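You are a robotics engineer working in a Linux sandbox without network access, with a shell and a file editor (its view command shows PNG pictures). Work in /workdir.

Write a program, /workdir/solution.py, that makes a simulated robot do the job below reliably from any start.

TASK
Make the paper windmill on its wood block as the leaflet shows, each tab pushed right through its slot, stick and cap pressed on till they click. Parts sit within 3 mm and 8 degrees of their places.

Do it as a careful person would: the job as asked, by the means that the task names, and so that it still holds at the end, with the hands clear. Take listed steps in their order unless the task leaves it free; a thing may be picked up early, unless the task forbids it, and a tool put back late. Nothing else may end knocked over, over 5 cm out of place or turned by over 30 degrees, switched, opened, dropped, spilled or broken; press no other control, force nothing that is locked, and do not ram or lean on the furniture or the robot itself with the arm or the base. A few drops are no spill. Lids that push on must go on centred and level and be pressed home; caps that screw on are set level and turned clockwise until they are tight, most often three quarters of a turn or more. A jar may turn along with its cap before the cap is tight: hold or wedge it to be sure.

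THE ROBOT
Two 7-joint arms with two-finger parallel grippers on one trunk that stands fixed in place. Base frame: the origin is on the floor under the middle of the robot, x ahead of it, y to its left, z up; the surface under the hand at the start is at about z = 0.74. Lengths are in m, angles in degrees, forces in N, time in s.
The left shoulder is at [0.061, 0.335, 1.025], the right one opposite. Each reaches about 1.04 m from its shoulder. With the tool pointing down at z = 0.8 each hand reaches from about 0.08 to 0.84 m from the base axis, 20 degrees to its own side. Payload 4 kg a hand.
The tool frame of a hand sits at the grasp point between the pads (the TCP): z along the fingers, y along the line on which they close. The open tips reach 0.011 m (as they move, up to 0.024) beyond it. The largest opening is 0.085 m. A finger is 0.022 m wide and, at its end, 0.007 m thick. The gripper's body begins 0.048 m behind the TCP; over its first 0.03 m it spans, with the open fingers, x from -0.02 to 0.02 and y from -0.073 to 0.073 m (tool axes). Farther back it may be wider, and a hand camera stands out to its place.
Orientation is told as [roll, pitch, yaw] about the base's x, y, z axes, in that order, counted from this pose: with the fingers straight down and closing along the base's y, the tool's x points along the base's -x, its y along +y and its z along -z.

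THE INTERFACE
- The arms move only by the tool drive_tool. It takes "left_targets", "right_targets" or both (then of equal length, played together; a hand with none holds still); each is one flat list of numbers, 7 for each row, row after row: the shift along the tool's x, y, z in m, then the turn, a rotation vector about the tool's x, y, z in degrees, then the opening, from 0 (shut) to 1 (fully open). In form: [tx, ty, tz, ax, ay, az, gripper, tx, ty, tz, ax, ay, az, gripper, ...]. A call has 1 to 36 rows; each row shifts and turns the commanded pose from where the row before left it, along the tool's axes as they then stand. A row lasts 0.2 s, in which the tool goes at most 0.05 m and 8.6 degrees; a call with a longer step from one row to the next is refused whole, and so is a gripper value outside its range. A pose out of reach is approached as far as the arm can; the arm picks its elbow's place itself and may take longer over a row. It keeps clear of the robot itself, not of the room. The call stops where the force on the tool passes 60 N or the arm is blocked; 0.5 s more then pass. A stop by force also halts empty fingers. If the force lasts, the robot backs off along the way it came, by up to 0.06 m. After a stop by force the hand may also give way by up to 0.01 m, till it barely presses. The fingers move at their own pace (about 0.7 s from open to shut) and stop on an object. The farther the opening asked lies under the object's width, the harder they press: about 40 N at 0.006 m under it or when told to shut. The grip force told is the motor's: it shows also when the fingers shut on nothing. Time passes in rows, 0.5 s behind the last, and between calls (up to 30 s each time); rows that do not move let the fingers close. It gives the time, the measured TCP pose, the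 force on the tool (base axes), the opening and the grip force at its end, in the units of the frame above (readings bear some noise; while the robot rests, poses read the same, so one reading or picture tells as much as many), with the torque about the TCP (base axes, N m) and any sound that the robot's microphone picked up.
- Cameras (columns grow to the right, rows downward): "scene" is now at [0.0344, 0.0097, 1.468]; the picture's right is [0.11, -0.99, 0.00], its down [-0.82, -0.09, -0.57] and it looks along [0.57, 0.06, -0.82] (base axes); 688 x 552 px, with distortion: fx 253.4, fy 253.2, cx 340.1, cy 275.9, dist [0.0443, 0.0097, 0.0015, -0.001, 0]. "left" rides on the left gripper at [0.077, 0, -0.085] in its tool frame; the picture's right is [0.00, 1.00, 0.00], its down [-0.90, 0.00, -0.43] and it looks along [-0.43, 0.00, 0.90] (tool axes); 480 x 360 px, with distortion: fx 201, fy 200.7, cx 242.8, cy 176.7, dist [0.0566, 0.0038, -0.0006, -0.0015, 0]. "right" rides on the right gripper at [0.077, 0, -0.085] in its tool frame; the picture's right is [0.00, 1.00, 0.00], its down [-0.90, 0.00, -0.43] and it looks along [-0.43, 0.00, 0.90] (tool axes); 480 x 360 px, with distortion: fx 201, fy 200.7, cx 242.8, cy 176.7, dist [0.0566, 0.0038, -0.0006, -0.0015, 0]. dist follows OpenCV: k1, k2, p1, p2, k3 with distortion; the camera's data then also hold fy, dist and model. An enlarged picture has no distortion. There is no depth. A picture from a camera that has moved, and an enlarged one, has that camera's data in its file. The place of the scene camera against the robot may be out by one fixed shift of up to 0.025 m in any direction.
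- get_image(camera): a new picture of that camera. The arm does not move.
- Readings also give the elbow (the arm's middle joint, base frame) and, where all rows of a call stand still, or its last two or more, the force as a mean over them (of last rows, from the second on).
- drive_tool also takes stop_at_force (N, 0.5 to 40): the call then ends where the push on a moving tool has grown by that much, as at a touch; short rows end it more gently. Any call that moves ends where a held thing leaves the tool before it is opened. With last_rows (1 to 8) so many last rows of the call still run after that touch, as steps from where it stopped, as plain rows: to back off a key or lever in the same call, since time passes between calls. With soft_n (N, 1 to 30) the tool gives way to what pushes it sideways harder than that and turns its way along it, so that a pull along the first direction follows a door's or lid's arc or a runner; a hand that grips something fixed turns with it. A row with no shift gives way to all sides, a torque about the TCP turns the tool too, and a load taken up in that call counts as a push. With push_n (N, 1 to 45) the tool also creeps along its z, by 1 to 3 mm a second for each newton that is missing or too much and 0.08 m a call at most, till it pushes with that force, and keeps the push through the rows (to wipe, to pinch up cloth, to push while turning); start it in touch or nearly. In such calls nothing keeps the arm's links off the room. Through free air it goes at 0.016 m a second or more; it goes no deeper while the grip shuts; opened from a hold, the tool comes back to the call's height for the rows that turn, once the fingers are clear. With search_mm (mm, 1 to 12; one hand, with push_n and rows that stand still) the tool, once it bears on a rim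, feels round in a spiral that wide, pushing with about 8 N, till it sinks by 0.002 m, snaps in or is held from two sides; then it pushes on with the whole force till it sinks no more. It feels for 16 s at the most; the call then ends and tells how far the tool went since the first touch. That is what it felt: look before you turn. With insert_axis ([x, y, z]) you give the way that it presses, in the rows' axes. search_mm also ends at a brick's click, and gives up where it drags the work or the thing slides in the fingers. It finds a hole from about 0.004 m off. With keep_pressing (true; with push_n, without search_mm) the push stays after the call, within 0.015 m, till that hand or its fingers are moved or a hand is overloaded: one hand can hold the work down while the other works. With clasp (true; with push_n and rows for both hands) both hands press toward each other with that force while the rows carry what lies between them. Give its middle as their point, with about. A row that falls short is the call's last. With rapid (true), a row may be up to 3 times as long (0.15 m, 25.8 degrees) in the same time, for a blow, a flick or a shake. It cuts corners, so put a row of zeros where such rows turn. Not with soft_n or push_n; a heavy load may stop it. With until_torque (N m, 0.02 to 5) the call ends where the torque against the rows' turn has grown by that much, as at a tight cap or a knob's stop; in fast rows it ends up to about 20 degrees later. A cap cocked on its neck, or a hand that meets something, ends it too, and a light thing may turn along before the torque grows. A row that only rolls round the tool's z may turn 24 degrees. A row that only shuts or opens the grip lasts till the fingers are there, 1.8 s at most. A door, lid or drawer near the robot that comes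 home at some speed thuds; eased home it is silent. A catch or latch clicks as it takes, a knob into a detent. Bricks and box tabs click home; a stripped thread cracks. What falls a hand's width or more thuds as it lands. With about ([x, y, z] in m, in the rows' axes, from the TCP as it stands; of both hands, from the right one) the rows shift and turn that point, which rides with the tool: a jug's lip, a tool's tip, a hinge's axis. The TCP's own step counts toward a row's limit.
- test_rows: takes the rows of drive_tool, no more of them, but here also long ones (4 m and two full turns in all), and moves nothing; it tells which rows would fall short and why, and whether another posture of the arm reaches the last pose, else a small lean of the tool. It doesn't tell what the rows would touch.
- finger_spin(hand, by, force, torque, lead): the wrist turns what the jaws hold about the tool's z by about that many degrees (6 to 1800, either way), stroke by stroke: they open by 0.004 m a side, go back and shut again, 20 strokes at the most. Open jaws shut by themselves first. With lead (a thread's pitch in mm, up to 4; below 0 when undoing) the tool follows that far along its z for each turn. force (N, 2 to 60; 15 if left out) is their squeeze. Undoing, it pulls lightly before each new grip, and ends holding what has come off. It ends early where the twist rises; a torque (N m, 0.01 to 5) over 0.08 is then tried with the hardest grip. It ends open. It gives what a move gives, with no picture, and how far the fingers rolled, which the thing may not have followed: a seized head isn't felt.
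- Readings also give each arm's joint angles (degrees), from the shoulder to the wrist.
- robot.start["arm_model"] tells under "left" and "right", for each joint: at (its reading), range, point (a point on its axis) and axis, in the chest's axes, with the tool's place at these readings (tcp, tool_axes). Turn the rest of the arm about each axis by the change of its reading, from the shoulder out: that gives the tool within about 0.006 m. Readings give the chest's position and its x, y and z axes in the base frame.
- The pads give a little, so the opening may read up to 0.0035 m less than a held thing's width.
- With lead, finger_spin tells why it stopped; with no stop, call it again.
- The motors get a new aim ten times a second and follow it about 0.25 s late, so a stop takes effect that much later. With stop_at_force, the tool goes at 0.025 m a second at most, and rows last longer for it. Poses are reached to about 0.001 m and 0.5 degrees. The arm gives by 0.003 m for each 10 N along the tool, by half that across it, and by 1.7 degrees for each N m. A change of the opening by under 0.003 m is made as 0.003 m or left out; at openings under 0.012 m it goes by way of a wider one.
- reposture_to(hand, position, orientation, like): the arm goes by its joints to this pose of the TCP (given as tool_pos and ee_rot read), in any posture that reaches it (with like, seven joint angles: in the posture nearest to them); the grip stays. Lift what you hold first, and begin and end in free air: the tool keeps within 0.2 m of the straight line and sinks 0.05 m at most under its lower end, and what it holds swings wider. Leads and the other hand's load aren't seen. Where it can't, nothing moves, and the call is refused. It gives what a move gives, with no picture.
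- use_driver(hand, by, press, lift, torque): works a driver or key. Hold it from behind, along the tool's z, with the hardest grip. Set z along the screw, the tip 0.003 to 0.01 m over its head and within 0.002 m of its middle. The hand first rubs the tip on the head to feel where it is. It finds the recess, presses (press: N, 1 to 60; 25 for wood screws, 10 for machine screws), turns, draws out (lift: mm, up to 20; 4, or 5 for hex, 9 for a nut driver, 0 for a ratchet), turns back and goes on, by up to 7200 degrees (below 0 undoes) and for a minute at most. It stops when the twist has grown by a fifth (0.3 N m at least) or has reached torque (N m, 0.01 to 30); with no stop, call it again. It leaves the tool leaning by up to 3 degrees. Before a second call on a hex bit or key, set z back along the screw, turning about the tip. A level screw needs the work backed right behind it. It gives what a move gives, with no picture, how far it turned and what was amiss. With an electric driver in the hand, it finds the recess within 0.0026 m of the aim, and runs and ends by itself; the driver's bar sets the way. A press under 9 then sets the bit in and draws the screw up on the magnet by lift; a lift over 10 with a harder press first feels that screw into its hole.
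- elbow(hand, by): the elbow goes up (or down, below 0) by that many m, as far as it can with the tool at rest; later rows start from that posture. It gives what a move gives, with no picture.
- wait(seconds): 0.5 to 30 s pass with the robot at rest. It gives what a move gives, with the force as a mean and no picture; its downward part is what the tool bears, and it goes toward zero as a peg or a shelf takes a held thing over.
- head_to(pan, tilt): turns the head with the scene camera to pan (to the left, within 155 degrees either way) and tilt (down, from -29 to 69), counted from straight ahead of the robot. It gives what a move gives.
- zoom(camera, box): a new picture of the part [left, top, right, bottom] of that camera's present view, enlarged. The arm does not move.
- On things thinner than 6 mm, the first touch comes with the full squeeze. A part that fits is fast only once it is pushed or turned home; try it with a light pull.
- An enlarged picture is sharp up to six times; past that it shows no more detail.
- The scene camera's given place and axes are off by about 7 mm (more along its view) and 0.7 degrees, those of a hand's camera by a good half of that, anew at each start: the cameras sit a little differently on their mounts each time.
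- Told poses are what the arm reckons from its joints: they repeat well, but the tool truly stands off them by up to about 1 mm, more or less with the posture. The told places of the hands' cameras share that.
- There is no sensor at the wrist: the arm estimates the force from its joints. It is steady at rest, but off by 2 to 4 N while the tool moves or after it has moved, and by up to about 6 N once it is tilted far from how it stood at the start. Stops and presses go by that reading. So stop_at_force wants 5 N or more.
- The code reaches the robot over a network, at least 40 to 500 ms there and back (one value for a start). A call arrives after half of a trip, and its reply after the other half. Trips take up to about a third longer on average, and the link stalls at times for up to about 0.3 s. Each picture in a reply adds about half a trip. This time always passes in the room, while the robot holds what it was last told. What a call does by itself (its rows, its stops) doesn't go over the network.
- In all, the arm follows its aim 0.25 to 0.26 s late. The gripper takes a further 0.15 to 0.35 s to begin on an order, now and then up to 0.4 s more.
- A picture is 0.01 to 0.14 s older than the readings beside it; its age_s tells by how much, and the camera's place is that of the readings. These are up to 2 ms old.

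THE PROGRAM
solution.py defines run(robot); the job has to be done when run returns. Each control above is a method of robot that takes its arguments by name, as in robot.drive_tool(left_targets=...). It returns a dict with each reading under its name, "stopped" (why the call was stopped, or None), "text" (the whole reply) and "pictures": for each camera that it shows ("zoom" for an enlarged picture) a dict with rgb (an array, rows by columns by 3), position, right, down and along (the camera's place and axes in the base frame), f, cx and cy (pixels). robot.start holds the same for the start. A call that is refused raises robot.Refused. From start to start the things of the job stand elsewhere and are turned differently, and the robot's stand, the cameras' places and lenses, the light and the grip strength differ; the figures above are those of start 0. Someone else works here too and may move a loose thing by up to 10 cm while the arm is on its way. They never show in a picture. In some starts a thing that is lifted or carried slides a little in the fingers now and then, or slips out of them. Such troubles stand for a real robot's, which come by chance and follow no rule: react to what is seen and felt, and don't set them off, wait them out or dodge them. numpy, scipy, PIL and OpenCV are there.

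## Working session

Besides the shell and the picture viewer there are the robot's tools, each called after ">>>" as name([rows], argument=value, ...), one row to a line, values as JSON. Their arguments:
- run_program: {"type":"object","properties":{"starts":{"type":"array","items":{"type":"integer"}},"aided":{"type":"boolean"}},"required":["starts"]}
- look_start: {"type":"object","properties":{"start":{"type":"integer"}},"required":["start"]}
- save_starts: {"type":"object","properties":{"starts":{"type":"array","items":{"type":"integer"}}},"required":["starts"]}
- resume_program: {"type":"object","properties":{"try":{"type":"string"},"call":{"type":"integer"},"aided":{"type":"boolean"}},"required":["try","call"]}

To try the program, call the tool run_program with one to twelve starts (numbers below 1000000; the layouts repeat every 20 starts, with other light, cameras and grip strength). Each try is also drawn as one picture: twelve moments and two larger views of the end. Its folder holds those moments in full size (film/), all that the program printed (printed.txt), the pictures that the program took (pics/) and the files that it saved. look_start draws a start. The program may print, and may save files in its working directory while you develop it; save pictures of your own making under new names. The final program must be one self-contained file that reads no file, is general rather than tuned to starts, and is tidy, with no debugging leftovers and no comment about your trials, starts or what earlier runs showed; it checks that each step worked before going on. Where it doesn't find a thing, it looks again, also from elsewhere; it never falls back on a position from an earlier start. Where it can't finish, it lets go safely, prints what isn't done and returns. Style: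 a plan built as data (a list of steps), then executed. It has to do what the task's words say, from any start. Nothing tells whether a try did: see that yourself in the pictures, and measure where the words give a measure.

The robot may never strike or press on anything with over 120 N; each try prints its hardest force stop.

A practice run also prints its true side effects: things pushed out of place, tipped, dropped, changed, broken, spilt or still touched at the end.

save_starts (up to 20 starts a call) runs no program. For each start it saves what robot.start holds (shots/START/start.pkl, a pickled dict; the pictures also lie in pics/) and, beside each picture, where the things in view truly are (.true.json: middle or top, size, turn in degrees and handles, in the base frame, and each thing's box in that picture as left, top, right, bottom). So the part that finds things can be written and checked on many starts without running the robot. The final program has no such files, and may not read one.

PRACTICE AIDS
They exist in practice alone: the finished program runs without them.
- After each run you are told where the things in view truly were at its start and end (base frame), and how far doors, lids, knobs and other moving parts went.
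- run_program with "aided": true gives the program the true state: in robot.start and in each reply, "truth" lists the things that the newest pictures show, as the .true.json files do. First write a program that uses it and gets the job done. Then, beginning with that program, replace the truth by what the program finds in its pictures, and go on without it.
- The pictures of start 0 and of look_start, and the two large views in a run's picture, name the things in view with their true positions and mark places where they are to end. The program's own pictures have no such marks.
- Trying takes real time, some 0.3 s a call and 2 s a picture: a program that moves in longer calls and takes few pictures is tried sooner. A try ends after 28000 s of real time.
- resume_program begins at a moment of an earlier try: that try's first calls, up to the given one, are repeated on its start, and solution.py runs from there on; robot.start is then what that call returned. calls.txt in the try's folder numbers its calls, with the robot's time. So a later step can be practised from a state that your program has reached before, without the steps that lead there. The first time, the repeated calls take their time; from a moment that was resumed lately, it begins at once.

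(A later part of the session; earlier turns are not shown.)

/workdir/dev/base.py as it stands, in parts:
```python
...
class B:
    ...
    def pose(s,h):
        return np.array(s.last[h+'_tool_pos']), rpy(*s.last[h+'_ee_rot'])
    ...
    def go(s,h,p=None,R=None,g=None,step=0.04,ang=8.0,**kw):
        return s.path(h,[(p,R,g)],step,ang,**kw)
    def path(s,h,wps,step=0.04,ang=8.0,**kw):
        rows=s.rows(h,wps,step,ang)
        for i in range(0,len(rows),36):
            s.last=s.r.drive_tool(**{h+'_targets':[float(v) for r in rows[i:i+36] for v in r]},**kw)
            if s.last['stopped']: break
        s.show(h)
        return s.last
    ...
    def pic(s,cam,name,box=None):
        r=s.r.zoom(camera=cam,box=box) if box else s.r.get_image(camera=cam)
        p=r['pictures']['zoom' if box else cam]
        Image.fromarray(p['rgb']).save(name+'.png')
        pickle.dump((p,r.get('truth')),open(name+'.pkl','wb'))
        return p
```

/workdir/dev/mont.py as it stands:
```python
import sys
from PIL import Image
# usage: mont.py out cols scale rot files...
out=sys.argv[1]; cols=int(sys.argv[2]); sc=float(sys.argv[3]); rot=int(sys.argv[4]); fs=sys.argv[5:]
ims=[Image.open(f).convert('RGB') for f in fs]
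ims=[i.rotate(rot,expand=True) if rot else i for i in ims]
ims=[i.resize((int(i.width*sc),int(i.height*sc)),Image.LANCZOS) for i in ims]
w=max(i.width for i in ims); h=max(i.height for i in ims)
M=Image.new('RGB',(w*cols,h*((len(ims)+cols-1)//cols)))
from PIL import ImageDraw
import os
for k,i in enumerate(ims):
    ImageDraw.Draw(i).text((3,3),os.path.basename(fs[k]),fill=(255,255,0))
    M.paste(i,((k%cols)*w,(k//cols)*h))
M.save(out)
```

>>> run_program(starts=[13])

```text
start 13: the program ran to its end; ended at 39 s after 27 calls; force stops 0; side effects: none; picture: runs/005_start13/film.png
truly, at the start (base frame, m): hub bead middle [0.454, 0.387, 0.757], turned 140.0 degrees; hub bead middle [0.719, 0.405, 0.757], turned -89.0 degrees; windmill card middle [0.575, 0.115, 0.776], turned -45.0 degrees; pinned stick middle [0.577, 0.28, 0.781], turned 0.0 degrees; pin cap middle [0.686, 0.336, 0.76], turned -21.0 degrees; windmill card fourth tip middle [0.521, 0.029, 0.776], turned to -0.0 degrees (shut 149.0, open 0.0); windmill card third vane middle [0.503, 0.129, 0.776], turned to -0.0 degrees (shut 80.0, open 0.0); windmill card fourth vane middle [0.561, 0.043, 0.776], turned to -0.0 degrees (shut 80.0, open 0.0); windmill card third tip middle [0.489, 0.169, 0.776], turned to -0.0 degrees (shut 149.0, open 0.0); paper windmill board middle [0.575, -0.005, 0.765], turned -90.0 degrees; windmill card second vane middle [0.589, 0.187, 0.776], turned to -0.0 degrees (shut 80.0, open 0.0); windmill card second tip middle [0.629, 0.201, 0.776], turned to -0.0 degrees (shut 149.0, open 0.0); windmill card first vane middle [0.647, 0.101, 0.776], turned to -0.0 degrees (shut 80.0, open 0.0); windmill card first tip middle [0.661, 0.061, 0.776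], turned to -0.0 degrees (shut 149.0, open 0.0)
truly, at the end (base frame, m): hub bead middle [0.454, 0.387, 0.757], turned 140.0 degrees; hub bead middle [0.719, 0.405, 0.757], turned -89.0 degrees; windmill card middle [0.575, 0.115, 0.776], turned -45.0 degrees; pinned stick middle [0.577, 0.28, 0.781], turned 0.0 degrees; pin cap middle [0.686, 0.336, 0.76], turned -21.0 degrees; paper windmill board middle [0.575, -0.005, 0.765], turned -90.0 degrees; windmill card fourth vane middle [0.561, 0.043, 0.776], turned to -0.0 degrees (shut 80.0, open 0.0); windmill card fourth tip middle [0.521, 0.029, 0.776], turned to -0.0 degrees (shut 149.0, open 0.0); windmill card first tip middle [0.661, 0.061, 0.776], turned to -0.0 degrees (shut 149.0, open 0.0); windmill card first vane middle [0.647, 0.101, 0.776], turned to -0.0 degrees (shut 80.0, open 0.0); windmill card third vane middle [0.503, 0.129, 0.776], turned to -0.0 degrees (shut 80.0, open 0.0); bamboo handle middle [0.575, -0.298, 0.791], turned -90.0 degrees; windmill card second vane middle [0.589, 0.187, 0.776], turned to -0.0 degrees (shut 80.0, open 0.0); windmill card third tip middle [0.489, 0.169, 0.776], turned to -0.0 degrees (shut 149.0, open 0.0); windmill card second tip middle [0.629, 0.201, 0.776], turned to -0.0 degrees (shut 149.0, open 0.0); paper windmill leaflet middle [0.915, -0.087, 0.873], turned -77.0 degrees
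truly, parts that move: windmill card fourth tip turns from 149 (shut) to 0 (open) degrees: -0 at the start, -0 to -0 on the way, -0 at the end; windmill card third vane turns from 80 (shut) to 0 (open) degrees: -0 at the start, -0 to -0 on the way, -0 at the end; windmill card fourth vane turns from 80 (shut) to 0 (open) degrees: -0 at the start, -0 to -0 on the way, -0 at the end; windmill card third tip turns from 149 (shut) to 0 (open) degrees: -0 at the start, -0 to -0 on the way, -0 at the end; windmill card second vane turns from 80 (shut) to 0 (open) degrees: -0 at the start, -0 to -0 on the way, -0 at the end; windmill card second tip turns from 149 (shut) to 0 (open) degrees: -0 at the start, -0 to -0 on the way, -0 at the end; windmill card first vane turns from 80 (shut) to 0 (open) degrees: -0 at the start, -0 to -0 on the way, -0 at the end; windmill card first tip turns from 149 (shut) to 0 (open) degrees: -0 at the start, -0 to -0 on the way, -0 at the end
left t 1.5 [0.3999, 0.5, 1.0502] [-0.3, -0.1, 0.0] F [0.2, 1.5, 1.1] w 0.0851 0.1 J [24.6, 17.0, 68.1, 95.7, -16.3, 78.4, -133.9] None []
right t 4.2 [0.5362, 0.0788, 0.9492] [0.3, 17.4, 0.2] F [-0.9, -0.9, -0.6] w 0.0851 0.0 J [35.4, 69.3, -2.0, 7.8, -9.5, 116.7, 140.6] None []
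right t 12.8 [0.4187, 0.1146, 0.8794] [0.0, -54.9, 0.0] F [0.5, 0.1, -1.2] w 0.0851 0.0 J [94.2, 46.5, 27.1, 105.1, 66.5, 37.2, 45.8] None []
right t 14.9 [0.4409, 0.1154, 0.7779] [-0.1, -55.0, 0.0] F [0.3, -1.2, -2.0] w 0.0851 0.0 J [92.4, 60.7, 28.4, 103.0, 76.1, 30.4, 28.9] None []
right t 19.4 [0.4406, 0.2795, 0.7781] [-0.2, -54.9, 0.0] F [-0.1, 0.2, -1.6] w 0.0851 0.1 J [84.1, 69.9, 13.2, 63.8, 56.7, 52.5, 60.7] None []
right t 21.6 [0.4386, 0.2808, 0.85] [-0.1, -54.8, 0.1] F [-0.2, -0.3, -1.5] w 0.0851 0.1 J [84.3, 62.8, 13.2, 65.1, 54.4, 55.0, 67.1] None []
right t 26.7 [0.4646, -0.0801, 0.8509] [-0.1, -55.3, 15.7] F [0.1, 1.5, -2.2] w 0.0851 0.1 J [40.2, 42.5, -11.2, 144.9, 145.2, 65.2, 2.9] None []
right t 28.0 [0.4658, -0.0841, 0.8498] [0.0, -55.2, 15.7] F [0.1, -0.2, -0.5] w 0.0851 0.0 J [28.7, 45.7, -26.0, 144.9, 141.6, 71.9, 11.8] None []
right t 32.0 [0.4696, -0.1841, 0.9505] [0.0, -30.4, 0.2] F [0.4, -1.6, -1.6] w 0.0851 0.1 J [-9.4, 14.6, -46.2, 124.3, 58.0, 31.8, 99.5] None []
right t 34.5 [0.6074, -0.2064, 0.84] [0.1, 25.8, -0.2] F [-0.6, -0.6, 0.0] w 0.0851 0.0 J [-0.6, 72.7, -47.5, 35.1, 34.2, 106.0, 154.3] None []
right t 37.7 [0.6068, -0.0703, 0.8378] [-0.2, 25.7, -0.2] F [0.0, -0.6, 1.3] w 0.0851 0.0 J [20.1, 82.5, -44.5, 3.4, 33.4, 118.7, 154.2] None []
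```

```bash
cd /workdir/runs/005*; python3 ../../dev/mont.py /tmp/m.png 3 1.3 180 s0.png s1.png s2.png s3.png s4.png s5.png;  python3 ../../dev/mont.py /tmp/m2.png 3 1.3 0 t0.png t10.png t11.png t2.png t4.png t6.png
```

```text
(no output)
```

View /tmp/m.png

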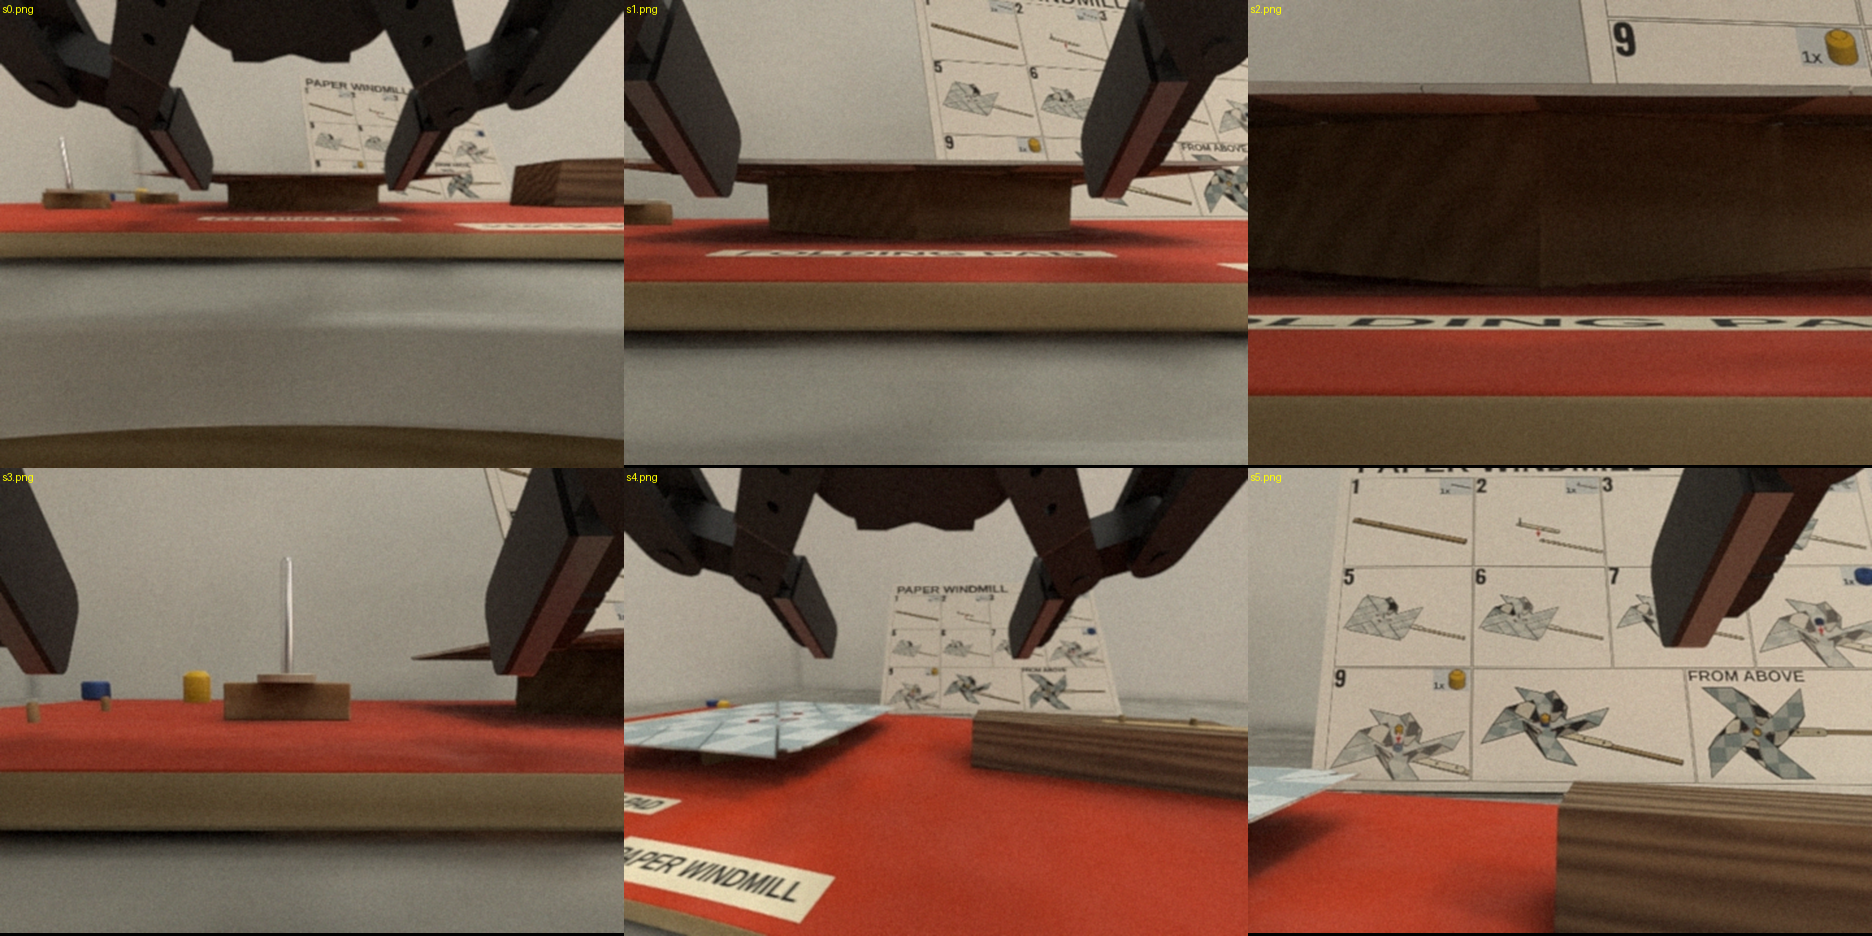

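View /tmp/m2.png

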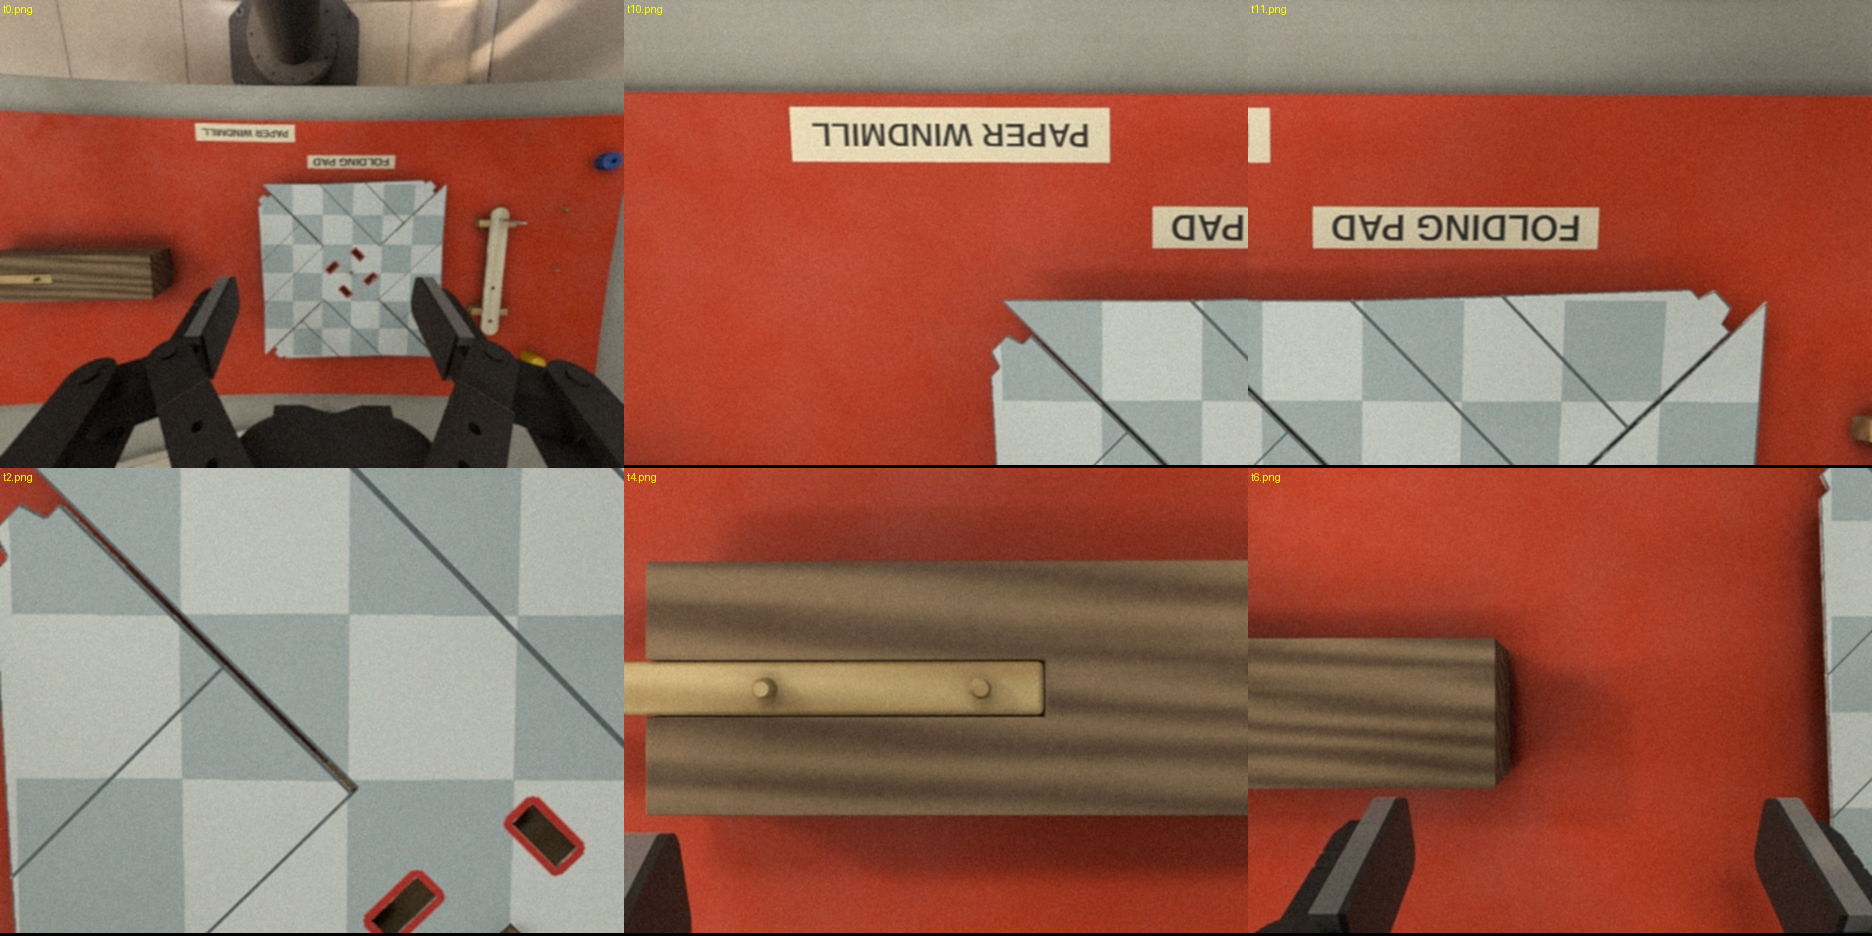

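```bash
cd /workdir; cat > dev/vis.py <<'E'
import numpy as np, cv2, pickle, json
from PIL import Image
def load(path):
    if path.endswith('.pkl'): return pickle.load(open(path,'rb'))[0]
    p=json.load(open(path.replace('.png','.json'))); p={k:(np.array(v) if isinstance(v,list) else v) for k,v in p.items()}
    p['rgb']=np.array(Image.open(path).convert('RGB')); return p
def project(p,X):
    X=np.asarray(X,float); d=X-p['position']
    z=d@p['along']; x=d@p['right']/z; y=d@p['down']/z
    if p.get('dist') is not None:
        k1,k2,p1,p2,k3=p['dist']; r2=x*x+y*y; k=1+k1*r2+k2*r2**2+k3*r2**3
        x,y=x*k+2*p1*x*y+p2*(r2+2*x*x), y*k+p1*(r2+2*y*y)+2*p2*x*y
    return np.stack([p['f']*x+p['cx'],p.get('fy',p['f'])*y+p['cy']],-1)
def ray(p,uv):
    uv=np.asarray(uv,float); x=(uv[...,0]-p['cx'])/p['f']; y=(uv[...,1]-p['cy'])/p.get('fy',p['f'])
    if p.get('dist') is not None:
        k1,k2,p1,p2,k3=p['dist']; x0,y0=x,y
        for _ in range(20):
            r2=x*x+y*y; k=1+k1*r2+k2*r2**2+k3*r2**3
            x,y=(x0-2*p1*x*y-p2*(r2+2*x*x))/k,(y0-p1*(r2+2*y*y)-2*p2*x*y)/k
    return x[...,None]*p['right']+y[...,None]*p['down']+p['along']
def onz(p,uv,z):
    r=ray(p,uv); return p['position']+r*((z-p['position'][2])/r[...,2])[...,None]
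def rect(p,o,eu,ev,ur,vr,res):
    u=np.arange(ur[0],ur[1],res); v=np.arange(vr[1],vr[0],-res)
    U,V=np.meshgrid(u,v); X=np.asarray(o)+U[...,None]*np.asarray(eu)+V[...,None]*np.asarray(ev)
    uv=project(p,X).astype(np.float32)
    return cv2.remap(p['rgb'],uv[...,0],uv[...,1],cv2.INTER_CUBIC)
def grid(im,ur,vr,res,step=0.01):
    im=im.copy()
    for u in np.arange(np.ceil(ur[0]/step)*step,ur[1],step):
        x=int(round((u-ur[0])/res)); im[:,x:x+1]=im[:,x:x+1]*0.6+np.array([0,100,0]); cv2.putText(im,'%d'%round(u*1000),(x+2,12),0,0.4,(255,255,0))
    for v in np.arange(np.ceil(vr[0]/step)*step,vr[1],step):
        y=int(round((vr[1]-v)/res)); im[y:y+1]=im[y:y+1]*0.6+np.array([0,100,0]); cv2.putText(im,'%d'%round(v*1000),(2,y-2),0,0.4,(255,255,0))
    return im
E
python3 - <<'E'
import sys; sys.path.insert(0,'dev')
from vis import *
for n in ['t2','t10','t11','t0']:
    p=load(f'runs/005_start13/{n}.pkl'); print({k:v for k,v in p.items() if k!='rgb'})
s=2**-.5
ims=[]
p=load('runs/005_start13/t0.pkl')
ur=(-0.03,0.15); vr=(-0.04,0.11)
eu=np.array([-s,s,0]); ev=np.array([-s,-s,0])
acc=None
for n in ['t10','t11','t12','t13','t2']:
    p=load(f'runs/005_start13/{n}.pkl')
    a=rect(p,[0.575,0.115,0.776],eu,ev,ur,vr,0.00015)
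    if acc is None: acc=a
    else:
        m=cv2.erode((a.sum(2)>0).astype(np.uint8),np.ones((9,9)))>0; acc[m]=a[m]
Image.fromarray(grid(acc,ur,vr,0.00015)).save('/tmp/m.png')
E
```

```text
{'position': array([0.489 , 0.0777, 1.0495]), 'right': array([-0.0018,  1.    ,  0.0048]), 'down': array([0.9898, 0.0012, 0.1419]), 'along': array([ 0.1419,  0.005 , -0.9898]), 'f': 1124.1, 'cx': 238.5, 'cy': 177.6, 'age_s': 0.027}
{'position': array([0.489 , 0.0777, 1.0496]), 'right': array([-0.0018,  1.    ,  0.0049]), 'down': array([0.9898, 0.0012, 0.142 ]), 'along': array([ 0.142 ,  0.0051, -0.9898]), 'f': 664.3, 'cx': 426.9, 'cy': 347.3, 'age_s': 0.049}
{'position': array([0.489 , 0.0777, 1.0495]), 'right': array([-0.0018,  1.    ,  0.0048]), 'down': array([0.9898, 0.0012, 0.1419]), 'along': array([ 0.1419,  0.005 , -0.9898]), 'f': 664.3, 'cx': 70.0, 'cy': 347.3, 'age_s': 0.021}
{'position': array([0.4891, 0.0777, 1.0495]), 'right': array([-0.0018,  1.    ,  0.0048]), 'down': array([0.9898, 0.0012, 0.1419]), 'along': array([ 0.1419,  0.0051, -0.9898]), 'f': 201.0, 'cx': 242.8, 'cy': 176.7, 'fy': 200.7, 'dist': array([ 0.0566,  0.0038, -0.0006, -0.0015,  0.    ]), 'model': 'radial', 'age_s': 0.03}
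```

View /tmp/m.png

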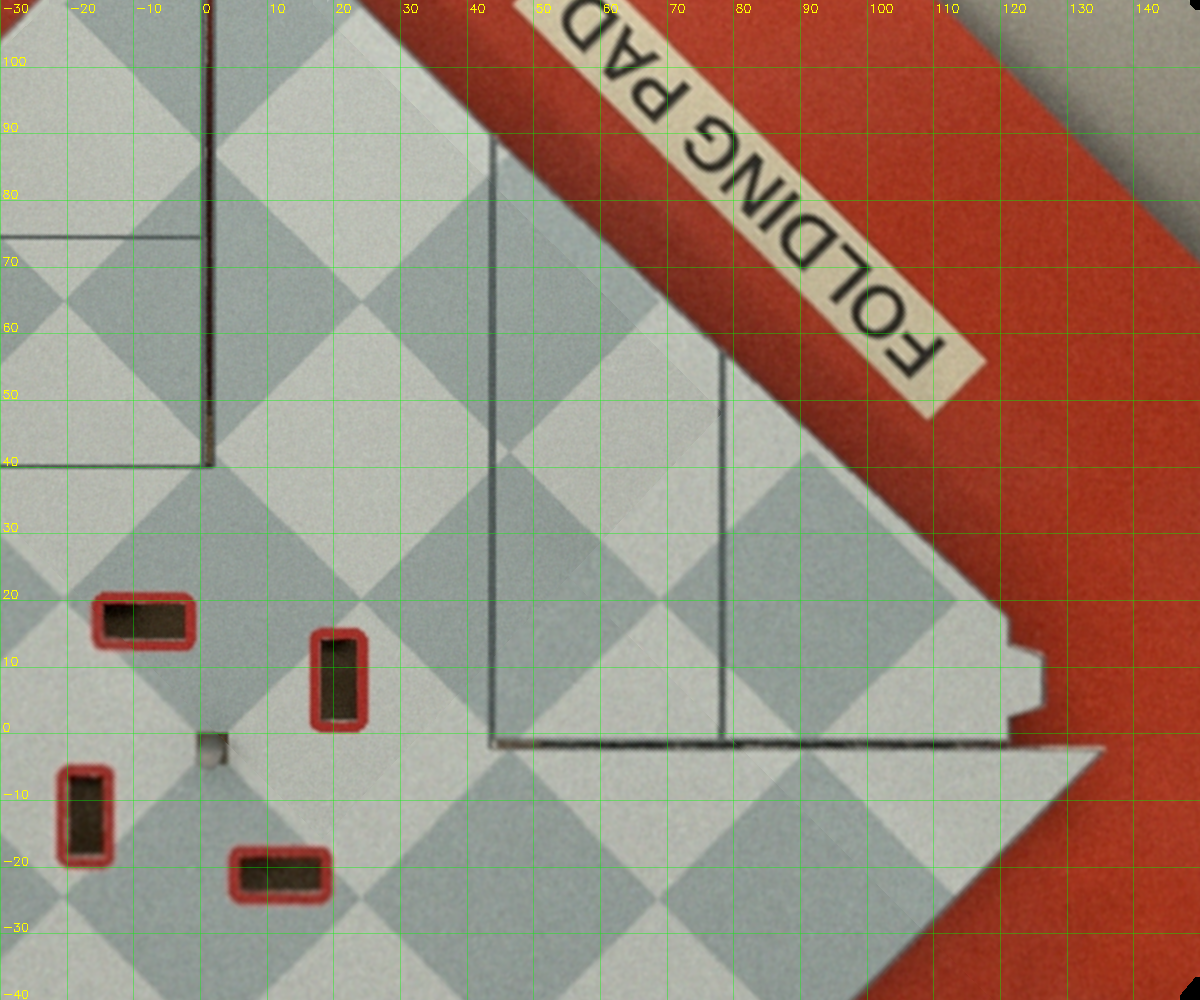

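```bash
cd /workdir; cat > dev/kin.py <<'E'
import numpy as np, pickle
from scipy.spatial.transform import Rotation as Rot
from scipy.optimize import least_squares
R0 = np.diag([-1., 1., -1.])
def rpy(r=0,p=0,y=0): return Rot.from_euler('xyz',[r,p,y],degrees=True).as_matrix()@R0
def rotm(a,t):
    K=np.array([[0,-a[2],a[1]],[a[2],0,-a[0]],[-a[1],a[0],0]]); return np.eye(3)+np.sin(t)*K+(1-np.cos(t))*K@K
class Kin:
    def __init__(s,start,h):
        m=start['arm_model'][h]; s.q0=np.array(m['at']); s.rng=np.array(m['range']); s.pt=np.array(m['point']); s.ax=np.array(m['axis'])
        s.ax/=np.linalg.norm(s.ax,axis=1)[:,None]
        s.tcp=np.array(m['tcp']); s.T=np.array(m['tool_axes']).T; s.c=np.array(start['chest position'])
    def fk(s,q):
        R=np.eye(3); t=np.zeros(3); P=[]; A=[]
        for i in range(7):
            P.append(R@s.pt[i]+t+s.c); A.append(R@s.ax[i])
            Q=rotm(s.ax[i],np.radians(q[i]-s.q0[i])); t=t+R@(s.pt[i]-Q@s.pt[i]); R=R@Q
        return R@s.tcp+t+s.c, R@s.T, np.array(P), np.array(A)
    def ik(s,p,R,q,it=60):
        q=np.array(q,float)
        for _ in range(it):
            x,Q,P,A=s.fk(q)
            e=np.r_[p-x,0.3*Rot.from_matrix(R@Q.T).as_rotvec()]
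            if np.linalg.norm(e)<2e-4: break
            J=np.r_[np.cross(A,x-P).T,0.3*A.T]
            free=np.ones(7,bool)
            for _ in range(3):
                Jf=J*free; dq=Jf.T@np.linalg.solve(Jf@Jf.T+1e-4*np.eye(6),e)
                hit=((q>=s.rng[:,1]-1e-6)&(dq>0))|((q<=s.rng[:,0]+1e-6)&(dq<0))
                if not hit.any(): break
                free&=~hit
            dq=np.degrees(dq); m=np.abs(dq).max()
            if m>20: dq*=20/m
            q=np.clip(q+dq,s.rng[:,0],s.rng[:,1])
        return q,np.linalg.norm(e)
def quick(h,p,R):
    """range of wrist bend J6 over the elbow circle for elbow-up postures; shoulder-wrist distance"""
    S=np.array([0.061,0.335 if h=='left' else -0.335,1.025]); z=R[:,2]; W=np.array(p)-0.3095*z
    d=np.linalg.norm(W-S); a,b=0.4208,0.3143
    if d>a+b-0.002 or d<0.245: return d,None
    n=(W-S)/d; l=(a*a-b*b+d*d)/(2*d); r=np.sqrt(a*a-l*l)
    up=np.array([0,0,1.])-n*n[2]; up/=np.linalg.norm(up); sd=np.cross(n,up)
    j=[]
    for ph in np.radians(np.arange(-75,76,5)):
        E=S+n*l+r*(np.cos(ph)*up+np.sin(ph)*sd); j.append(np.degrees(np.arccos((W-E)@z/b)))
    return d,min(j)
E
cat > dev/e4.py <<'E'
def run(robot):
    b=B(robot)
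    # left gripper seen by the right hand's camera
    b.go('left',[0.50,0.20,0.93],rpy(0,0,0))
    b.go('right',[0.45,-0.15,1.0],rpy(0,0,90))
    R=rpy(0,-64.6,90)
    b.go('right',np.array([0.50,-0.10,0.96])-R@np.array([0.077,0,-0.085]),R)
    for yaw in (90,0):
      for g in (0,0.2,0.5,1.0):
        b.go('left',[0.50,0.20,0.93],rpy(0,0,yaw),g)
        b.path('left',[(None,None,g)]*4)
        b.pic('right','g%d_%d'%(yaw,g*100),[165,90,325,240])
        pickle.dump(b.pose('left'),open('pose%d_%d.pk'%(yaw,g*100),'wb'))
        if yaw==0: break
    b.pic('right','all')
E
cat dev/base.py dev/e4.py > solution.py
python3 - <<'E'
import sys; sys.path.insert(0,'/workdir/dev')
from kin import *
for h in ['left']:
  for d in [0.55,0.6,0.65,0.68,0.7,0.72]:
    print(d,[quick(h,[0.061+d,0.335,z],rpy()) for z in (0.77,0.83,0.9)])
E
```

```text
0.55 [(np.float64(0.5526936312280069), np.float64(46.49576055696198)), (np.float64(0.5617919988750285), np.float64(53.9838553654075)), (np.float64(0.5801208925732636), np.float64(63.632258187803096))]
0.6 [(np.float64(0.6024701237405886), np.float64(53.92883628116582)), (np.float64(0.61082751247795), np.float64(60.96378057585175)), (np.float64(0.6277262540311661), np.float64(70.24240167643356))]
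0.65 [(np.float64(0.6522808060950438), np.float64(62.65130226060375)), (np.float64(0.6600077651058358), np.float64(69.44921738434928)), (np.float64(0.6756776228350323), np.float64(78.79118792358457))]
0.68 [(np.float64(0.6821805113018109), np.float64(69.09367957169684)), (np.float64(0.6895725125032176), np.float64(75.96146392499519)), (np.float64(0.7045851616376833), np.float64(85.93531952866299))]
0.7 [(np.float64(0.7021184016958962), np.float64(74.43188572962221)), (np.float64(0.7093026504955413), np.float64(81.61555685796412)), (np.float64(0.7239062439294194), np.float64(93.16500965782458))]
0.72 [(np.float64(0.7220597274464211), np.float64(81.80208222528795)), (np.float64(0.7290474950234723), np.float64(90.51622428516711)), (np.float64(0.743263244079781), None)]
```

>>> run_program(starts=[1])

```text
start 1: the program ran to its end; ended at 27 s after 19 calls; force stops 0; side effects: none; picture: runs/006_start1/film.png
truly, at the start (base frame, m): hub bead middle [0.514, 0.374, 0.746], turned -136.0 degrees; hub bead middle [0.455, 0.278, 0.757], turned -153.0 degrees; windmill card middle [0.475, 0.065, 0.776], turned -45.0 degrees; pinned stick middle [0.477, 0.23, 0.781], turned 0.0 degrees; pin cap middle [0.605, 0.303, 0.76], turned -122.0 degrees; windmill card fourth tip middle [0.421, -0.021, 0.776], turned to -0.0 degrees (shut 149.0, open 0.0); windmill card fourth vane middle [0.461, -0.007, 0.776], turned to -0.0 degrees (shut 80.0, open 0.0); windmill card third vane middle [0.403, 0.079, 0.776], turned to -0.0 degrees (shut 80.0, open 0.0); windmill card third tip middle [0.389, 0.119, 0.776], turned to -0.0 degrees (shut 149.0, open 0.0); paper windmill board middle [0.475, -0.055, 0.765], turned -90.0 degrees; windmill card first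 vane middle [0.547, 0.051, 0.776], turned to -0.0 degrees (shut 80.0, open 0.0); windmill card second vane middle [0.489, 0.137, 0.776], turned to -0.0 degrees (shut 80.0, open 0.0); windmill card first tip middle [0.561, 0.011, 0.776], turned to -0.0 degrees (shut 149.0, open 0.0); windmill card second tip middle [0.529, 0.151, 0.776], turned to -0.0 degrees (shut 149.0, open 0.0); bamboo handle middle [0.475, -0.348, 0.791], turned -90.0 degrees
truly, at the end (base frame, m): hub bead middle [0.514, 0.374, 0.746], turned -136.0 degrees; hub bead middle [0.455, 0.278, 0.757], turned -153.0 degrees; windmill card middle [0.475, 0.065, 0.776], turned -45.0 degrees; pinned stick middle [0.477, 0.23, 0.781], turned 0.0 degrees; pin cap middle [0.605, 0.303, 0.76], turned -122.0 degrees; windmill card second tip middle [0.529, 0.151, 0.776], turned to -0.0 degrees (shut 149.0, open 0.0); windmill card second vane middle [0.489, 0.137, 0.776], turned to -0.0 degrees (shut 80.0, open 0.0); windmill card third tip middle [0.389, 0.119, 0.776], turned to -0.0 degrees (shut 149.0, open 0.0); windmill card third vane middle [0.403, 0.079, 0.776], turned to -0.0 degrees (shut 80.0, open 0.0); windmill card first vane middle [0.547, 0.051, 0.776], turned to -0.0 degrees (shut 80.0, open 0.0); windmill card fourth vane middle [0.461, -0.007, 0.776], turned to -0.0 degrees (shut 80.0, open 0.0); windmill card fourth tip middle [0.421, -0.021, 0.776], turned to -0.0 degrees (shut 149.0, open 0.0); paper windmill board middle [0.475, -0.055, 0.765], turned -90.0 degrees; windmill card first tip middle [0.561, 0.011, 0.776], turned to -0.0 degrees (shut 149.0, open 0.0); bamboo handle middle [0.475, -0.348, 0.791], turned -90.0 degrees; paper windmill leaflet middle [0.853, -0.154,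 0.873], turned -79.0 degrees
truly, parts that move: windmill card fourth tip turns from 149 (shut) to 0 (open) degrees: -0 at the start, -0 to -0 on the way, -0 at the end; windmill card fourth vane turns from 80 (shut) to 0 (open) degrees: -0 at the start, -0 to -0 on the way, -0 at the end; windmill card third vane turns from 80 (shut) to 0 (open) degrees: -0 at the start, -0 to -0 on the way, -0 at the end; windmill card third tip turns from 149 (shut) to 0 (open) degrees: -0 at the start, -0 to -0 on the way, -0 at the end; windmill card first vane turns from 80 (shut) to 0 (open) degrees: -0 at the start, -0 to -0 on the way, -0 at the end; windmill card second vane turns from 80 (shut) to 0 (open) degrees: -0 at the start, -0 to -0 on the way, -0 at the end; windmill card first tip turns from 149 (shut) to 0 (open) degrees: -0 at the start, -0 to -0 on the way, -0 at the end; windmill card second tip turns from 149 (shut) to 0 (open) degrees: -0 at the start, -0 to -0 on the way, -0 at the end
left t 2.8 [0.4996, 0.2003, 0.93] [0.0, 0.0, 0.0] F [1.3, 0.4, 1.6] w 0.0851 0.2 J [54.9, 37.6, 63.1, 95.8, -35.6, 69.2, -163.2] None []
right t 7.1 [0.4458, -0.1425, 1.0032] [0.0, 0.1, 85.3] F [1.6, -1.9, 0.4] w 0.0851 0.0 J [-10.6, 71.7, -119.3, 90.5, 69.0, 117.6, 175.4] None []
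right t 8.8 [0.4685, -0.0726, 0.9988] [1.2, -29.5, 86.5] F [2.5, -3.0, -0.1] w 0.0851 0.0 J [-5.9, 93.7, -147.2, 98.1, 86.8, 117.6, 175.2] None []
left t 11.1 [0.4985, 0.2016, 0.9293] [0.0, 0.1, 42.5] F [1.1, 0.8, -0.1] w 0.0 26.9 J [55.7, 79.0, 119.5, 96.1, -74.2, 117.5, -175.3] None []
left t 13.2 [0.4985, 0.2016, 0.9295] [-0.1, 0.1, 42.5] F [1.0, 0.7, -0.3] w 0.0 27.2 J [55.6, 78.9, 119.4, 96.1, -74.2, 117.5, -175.3] None []
left t 14.9 [0.4976, 0.2026, 0.9295] [-0.4, -0.2, 43.0] F [0.3, -0.3, -0.1] w 0.0168 0.1 J [55.9, 79.0, 119.7, 96.9, -74.2, 117.2, -175.3] None []
left t 16.3 [0.4976, 0.2026, 0.9296] [-0.4, -0.2, 43.0] F [0.3, -0.3, -0.3] w 0.0168 0.0 J [55.9, 79.0, 119.7, 96.9, -74.2, 117.2, -175.3] None []
left t 17.9 [0.4975, 0.2036, 0.9296] [-0.4, -0.2, 43.0] F [0.3, -0.9, 0.0] w 0.0429 0.1 J [55.8, 78.9, 119.7, 96.9, -74.2, 117.1, -175.2] None []
left t 19.4 [0.4975, 0.2036, 0.9295] [-0.4, -0.2, 43.0] F [0.1, -0.7, 0.1] w 0.0429 0.1 J [55.8, 78.9, 119.7, 96.9, -74.2, 117.1, -175.2] None []
left t 21.0 [0.4962, 0.2041, 0.9289] [-0.4, -0.2, 43.5] F [1.0, -0.3, 0.1] w 0.0851 0.0 J [55.9, 79.0, 119.6, 97.3, -74.1, 117.0, -175.4] None []
left t 22.4 [0.4962, 0.2042, 0.9289] [-0.4, -0.2, 43.5] F [0.9, -0.4, 0.3] w 0.0851 0.1 J [55.9, 79.0, 119.7, 97.3, -74.1, 117.0, -175.4] None []
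left t 24.6 [0.4998, 0.2005, 0.9299] [-0.3, 0.2, -0.2] F [1.7, 0.3, -0.5] w 0.0 24.7 J [60.4, 64.8, 102.3, 95.9, -63.5, 98.9, -139.5] None []
left t 26.0 [0.5, 0.2004, 0.9299] [-0.3, 0.2, 0.0] F [0.7, 0.0, -0.1] w 0.0 24.3 J [60.4, 64.9, 102.4, 95.8, -63.6, 99.0, -139.8] None []
```

```bash
cd /workdir; python3 - <<'E'
import sys,glob; sys.path.insert(0,'dev')
from vis import *
d=glob.glob('runs/006*')[0]
ims=[]
for n in ['90_0','90_20','90_100','0_0']:
    p=load(f'{d}/g{n}.pkl'); pos,R=pickle.load(open(f'{d}/pose{n}.pk','rb'))
    ur=(-0.09,0.09) if n!='0_0' else (-0.11,0.07); vr=(-0.04,0.15)
    ims.append(grid(rect(p,pos,[1,0,0],[0,0,1],ur,vr,0.0004),ur,vr,0.0004))
Image.fromarray(np.hstack(ims)).save('/tmp/m.png')
E
```

```text
(no output)
```

View /tmp/m.png

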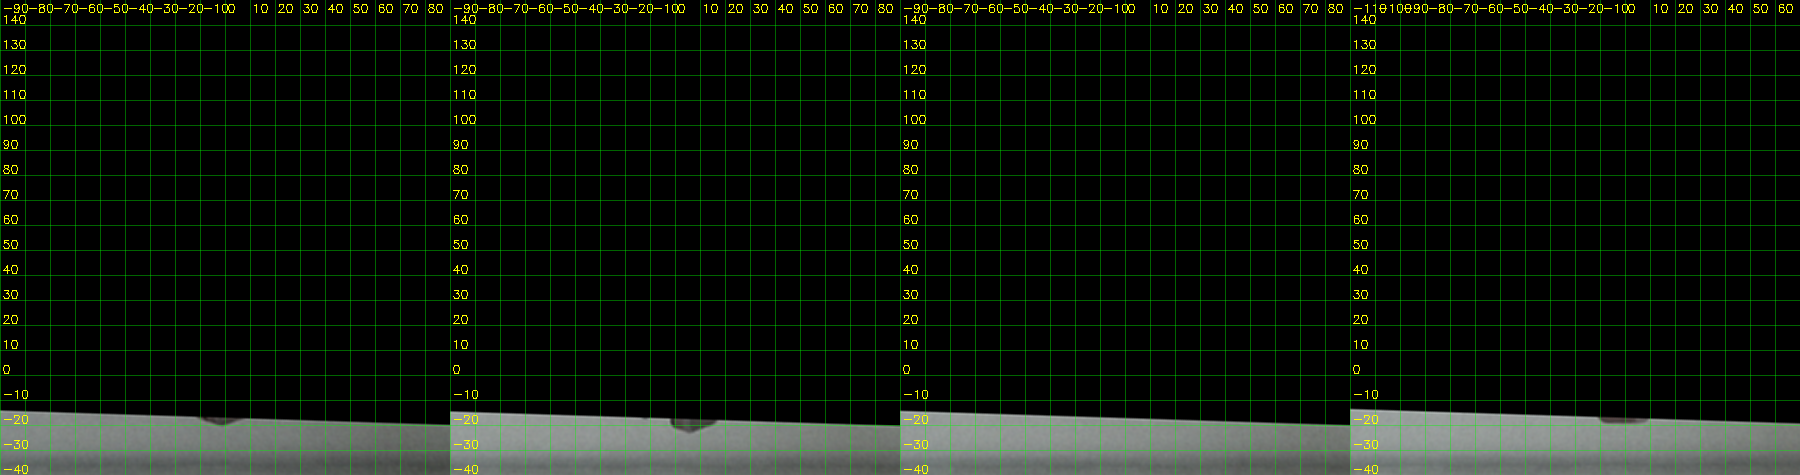

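```bash
cd /workdir
cat > dev/e4.py <<'E'
def run(robot):
    b=B(robot)
    b.go('left',[0.45,0.25,0.90],rpy(0,0,-90))
    b.go('right',[0.45,-0.15,1.0],rpy(0,0,-90))
    R=rpy(0,90,-90)
    b.go('right',np.array([0.45,-0.05,1.02])-R@np.array([0.077,0,-0.085]),R)
    for yaw in (-90,-180):
      for g in (0,0.2,1.0):
        b.go('left',[0.45,0.25,0.90],rpy(0,0,yaw),g)
        b.path('left',[(None,None,g)]*4)
        b.pic('right','g%d_%d'%(-yaw,g*100),[160,30,330,200])
        pickle.dump(b.pose('left'),open('pose%d_%d.pk'%(-yaw,g*100),'wb'))
        if yaw==-180: break
    b.pic('right','all')
E
cat dev/base.py dev/e4.py > solution.py
```

```text
(no output)
```

>>> run_program(starts=[1])

```text
start 1: the program ran to its end; ended at 23 s after 16 calls; force stops 0; side effects: none; picture: runs/007_start1/film.png
truly, at the start (base frame, m): hub bead middle [0.514, 0.374, 0.746], turned -136.0 degrees; hub bead middle [0.455, 0.278, 0.757], turned -153.0 degrees; windmill card middle [0.475, 0.065, 0.776], turned -45.0 degrees; pinned stick middle [0.477, 0.23, 0.781], turned 0.0 degrees; pin cap middle [0.605, 0.303, 0.76], turned -122.0 degrees; windmill card fourth tip middle [0.421, -0.021, 0.776], turned to -0.0 degrees (shut 149.0, open 0.0); windmill card fourth vane middle [0.461, -0.007, 0.776], turned to -0.0 degrees (shut 80.0, open 0.0); windmill card third vane middle [0.403, 0.079, 0.776], turned to -0.0 degrees (shut 80.0, open 0.0); windmill card third tip middle [0.389, 0.119, 0.776], turned to -0.0 degrees (shut 149.0, open 0.0); paper windmill board middle [0.475, -0.055, 0.765], turned -90.0 degrees; windmill card first vane middle [0.547, 0.051, 0.776], turned to -0.0 degrees (shut 80.0, open 0.0); windmill card second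 vane middle [0.489, 0.137, 0.776], turned to -0.0 degrees (shut 80.0, open 0.0); windmill card first tip middle [0.561, 0.011, 0.776], turned to -0.0 degrees (shut 149.0, open 0.0); windmill card second tip middle [0.529, 0.151, 0.776], turned to -0.0 degrees (shut 149.0, open 0.0); bamboo handle middle [0.475, -0.348, 0.791], turned -90.0 degrees
truly, at the end (base frame, m): hub bead middle [0.514, 0.374, 0.746], turned -136.0 degrees; hub bead middle [0.455, 0.278, 0.757], turned -153.0 degrees; windmill card middle [0.475, 0.065, 0.776], turned -45.0 degrees; pinned stick middle [0.477, 0.23, 0.781], turned 0.0 degrees; pin cap middle [0.605, 0.303, 0.76], turned -122.0 degrees; windmill card second vane middle [0.489, 0.137, 0.776], turned to -0.0 degrees (shut 80.0, open 0.0); windmill card fourth vane middle [0.461, -0.007, 0.776], turned to -0.0 degrees (shut 80.0, open 0.0); windmill card second tip middle [0.529, 0.151, 0.776], turned to -0.0 degrees (shut 149.0, open 0.0); windmill card fourth tip middle [0.421, -0.021, 0.776], turned to -0.0 degrees (shut 149.0, open 0.0); windmill card third vane middle [0.403, 0.079, 0.776], turned to -0.0 degrees (shut 80.0, open 0.0); windmill card third tip middle [0.389, 0.119, 0.776], turned to -0.0 degrees (shut 149.0, open 0.0); windmill card first vane middle [0.547, 0.051, 0.776], turned to -0.0 degrees (shut 80.0, open 0.0); windmill card first tip middle [0.561, 0.011, 0.776], turned to -0.0 degrees (shut 149.0, open 0.0); paper windmill board middle [0.475, -0.055, 0.765], turned -90.0 degrees; bamboo handle middle [0.475, -0.348, 0.791], turned -90.0 degrees
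truly, parts that move: windmill card fourth tip turns from 149 (shut) to 0 (open) degrees: -0 at the start, -0 to -0 on the way, -0 at the end; windmill card fourth vane turns from 80 (shut) to 0 (open) degrees: -0 at the start, -0 to -0 on the way, -0 at the end; windmill card third vane turns from 80 (shut) to 0 (open) degrees: -0 at the start, -0 to -0 on the way, -0 at the end; windmill card third tip turns from 149 (shut) to 0 (open) degrees: -0 at the start, -0 to -0 on the way, -0 at the end; windmill card first vane turns from 80 (shut) to 0 (open) degrees: -0 at the start, -0 to -0 on the way, -0 at the end; windmill card second vane turns from 80 (shut) to 0 (open) degrees: -0 at the start, -0 to -0 on the way, -0 at the end; windmill card first tip turns from 149 (shut) to 0 (open) degrees: -0 at the start, -0 to -0 on the way, -0 at the end; windmill card second tip turns from 149 (shut) to 0 (open) degrees: -0 at the start, -0 to -0 on the way, -0 at the end
left t 3.0 [0.4495, 0.2499, 0.8998] [-0.2, 0.3, -90.0] F [1.0, -0.1, -0.1] w 0.0851 0.0 J [40.3, 25.4, 39.5, 109.3, -19.7, 52.5, -81.3] None []
right t 6.0 [0.45, -0.1501, 1.0001] [-0.3, 0.0, -90.1] F [1.4, -1.3, -0.1] w 0.0851 0.0 J [38.3, 19.3, 19.0, 92.5, -6.7, 69.6, 72.0] None []
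right t 9.0 [0.4498, 0.0349, 0.9431] [64.5, 89.7, -25.3] F [2.4, -5.9, 0.1] w 0.0851 0.1 J [0.0, 57.7, -11.0, 115.2, -94.5, 79.9, 173.6] None []
left t 10.5 [0.4505, 0.2502, 0.9] [-0.1, -0.3, -90.4] F [0.3, 0.0, -0.4] w 0.0 26.9 J [39.5, 25.3, 39.0, 109.3, -20.3, 52.4, -80.2] None []
left t 11.9 [0.4506, 0.2503, 0.8999] [-0.1, -0.3, -90.4] F [0.3, 0.2, -0.3] w 0.0 26.7 J [39.5, 25.3, 39.0, 109.3, -20.3, 52.4, -80.2] None []
left t 13.5 [0.4498, 0.2501, 0.8998] [0.3, 0.0, -89.9] F [0.4, -0.2, 0.2] w 0.0168 0.0 J [40.2, 25.1, 39.3, 109.7, -20.0, 51.8, -81.0] None []
left t 15.0 [0.4498, 0.2501, 0.8998] [0.3, 0.0, -90.0] F [0.4, -0.1, 0.4] w 0.0168 0.2 J [40.2, 25.1, 39.3, 109.7, -20.0, 51.8, -81.0] None []
left t 16.6 [0.45, 0.2497, 0.8999] [-0.2, 0.0, -90.0] F [0.7, -0.2, 0.8] w 0.0851 0.0 J [39.9, 25.4, 39.2, 109.2, -20.0, 52.5, -81.0] None []
left t 18.0 [0.45, 0.2497, 0.8999] [-0.2, 0.0, -90.0] F [0.7, -0.2, 0.8] w 0.0851 0.0 J [39.9, 25.4, 39.2, 109.2, -20.0, 52.5, -81.0] None []
left t 21.3 [0.4498, 0.2498, 0.9003] [-0.1, 0.0, -179.9] F [0.3, -0.3, 0.0] w 0.0 26.2 J [24.4, 22.5, 17.3, 108.9, -8.4, 49.9, -3.0] None []
left t 22.8 [0.4497, 0.2497, 0.9001] [-0.1, 0.0, -179.8] F [0.2, -0.6, 0.0] w 0.0 25.9 J [24.4, 22.5, 17.3, 108.9, -8.5, 49.9, -3.1] None []
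```

```bash
cd /workdir; python3 - <<'E'
import sys,glob; sys.path.insert(0,'dev')
from vis import *
d=glob.glob('runs/007*')[0]
ims=[]
for n in ['90_0','90_20','90_100','180_0']:
    p=load(f'{d}/g{n}.pkl'); pos,R=pickle.load(open(f'{d}/pose{n}.pk','rb'))
    ur=(-0.09,0.09) if n!='180_0' else (-0.06,0.11); vr=(-0.04,0.15)
    p['rgb']=(255*(p['rgb']/255.)**0.6).astype(np.uint8)
    ims.append(grid(rect(p,pos,[1,0,0],[0,0,1],ur,vr,0.0004),ur,vr,0.0004,0.02))
Image.fromarray(np.hstack(ims)).save('/tmp/m.png')
E
```

```text
(no output)
```

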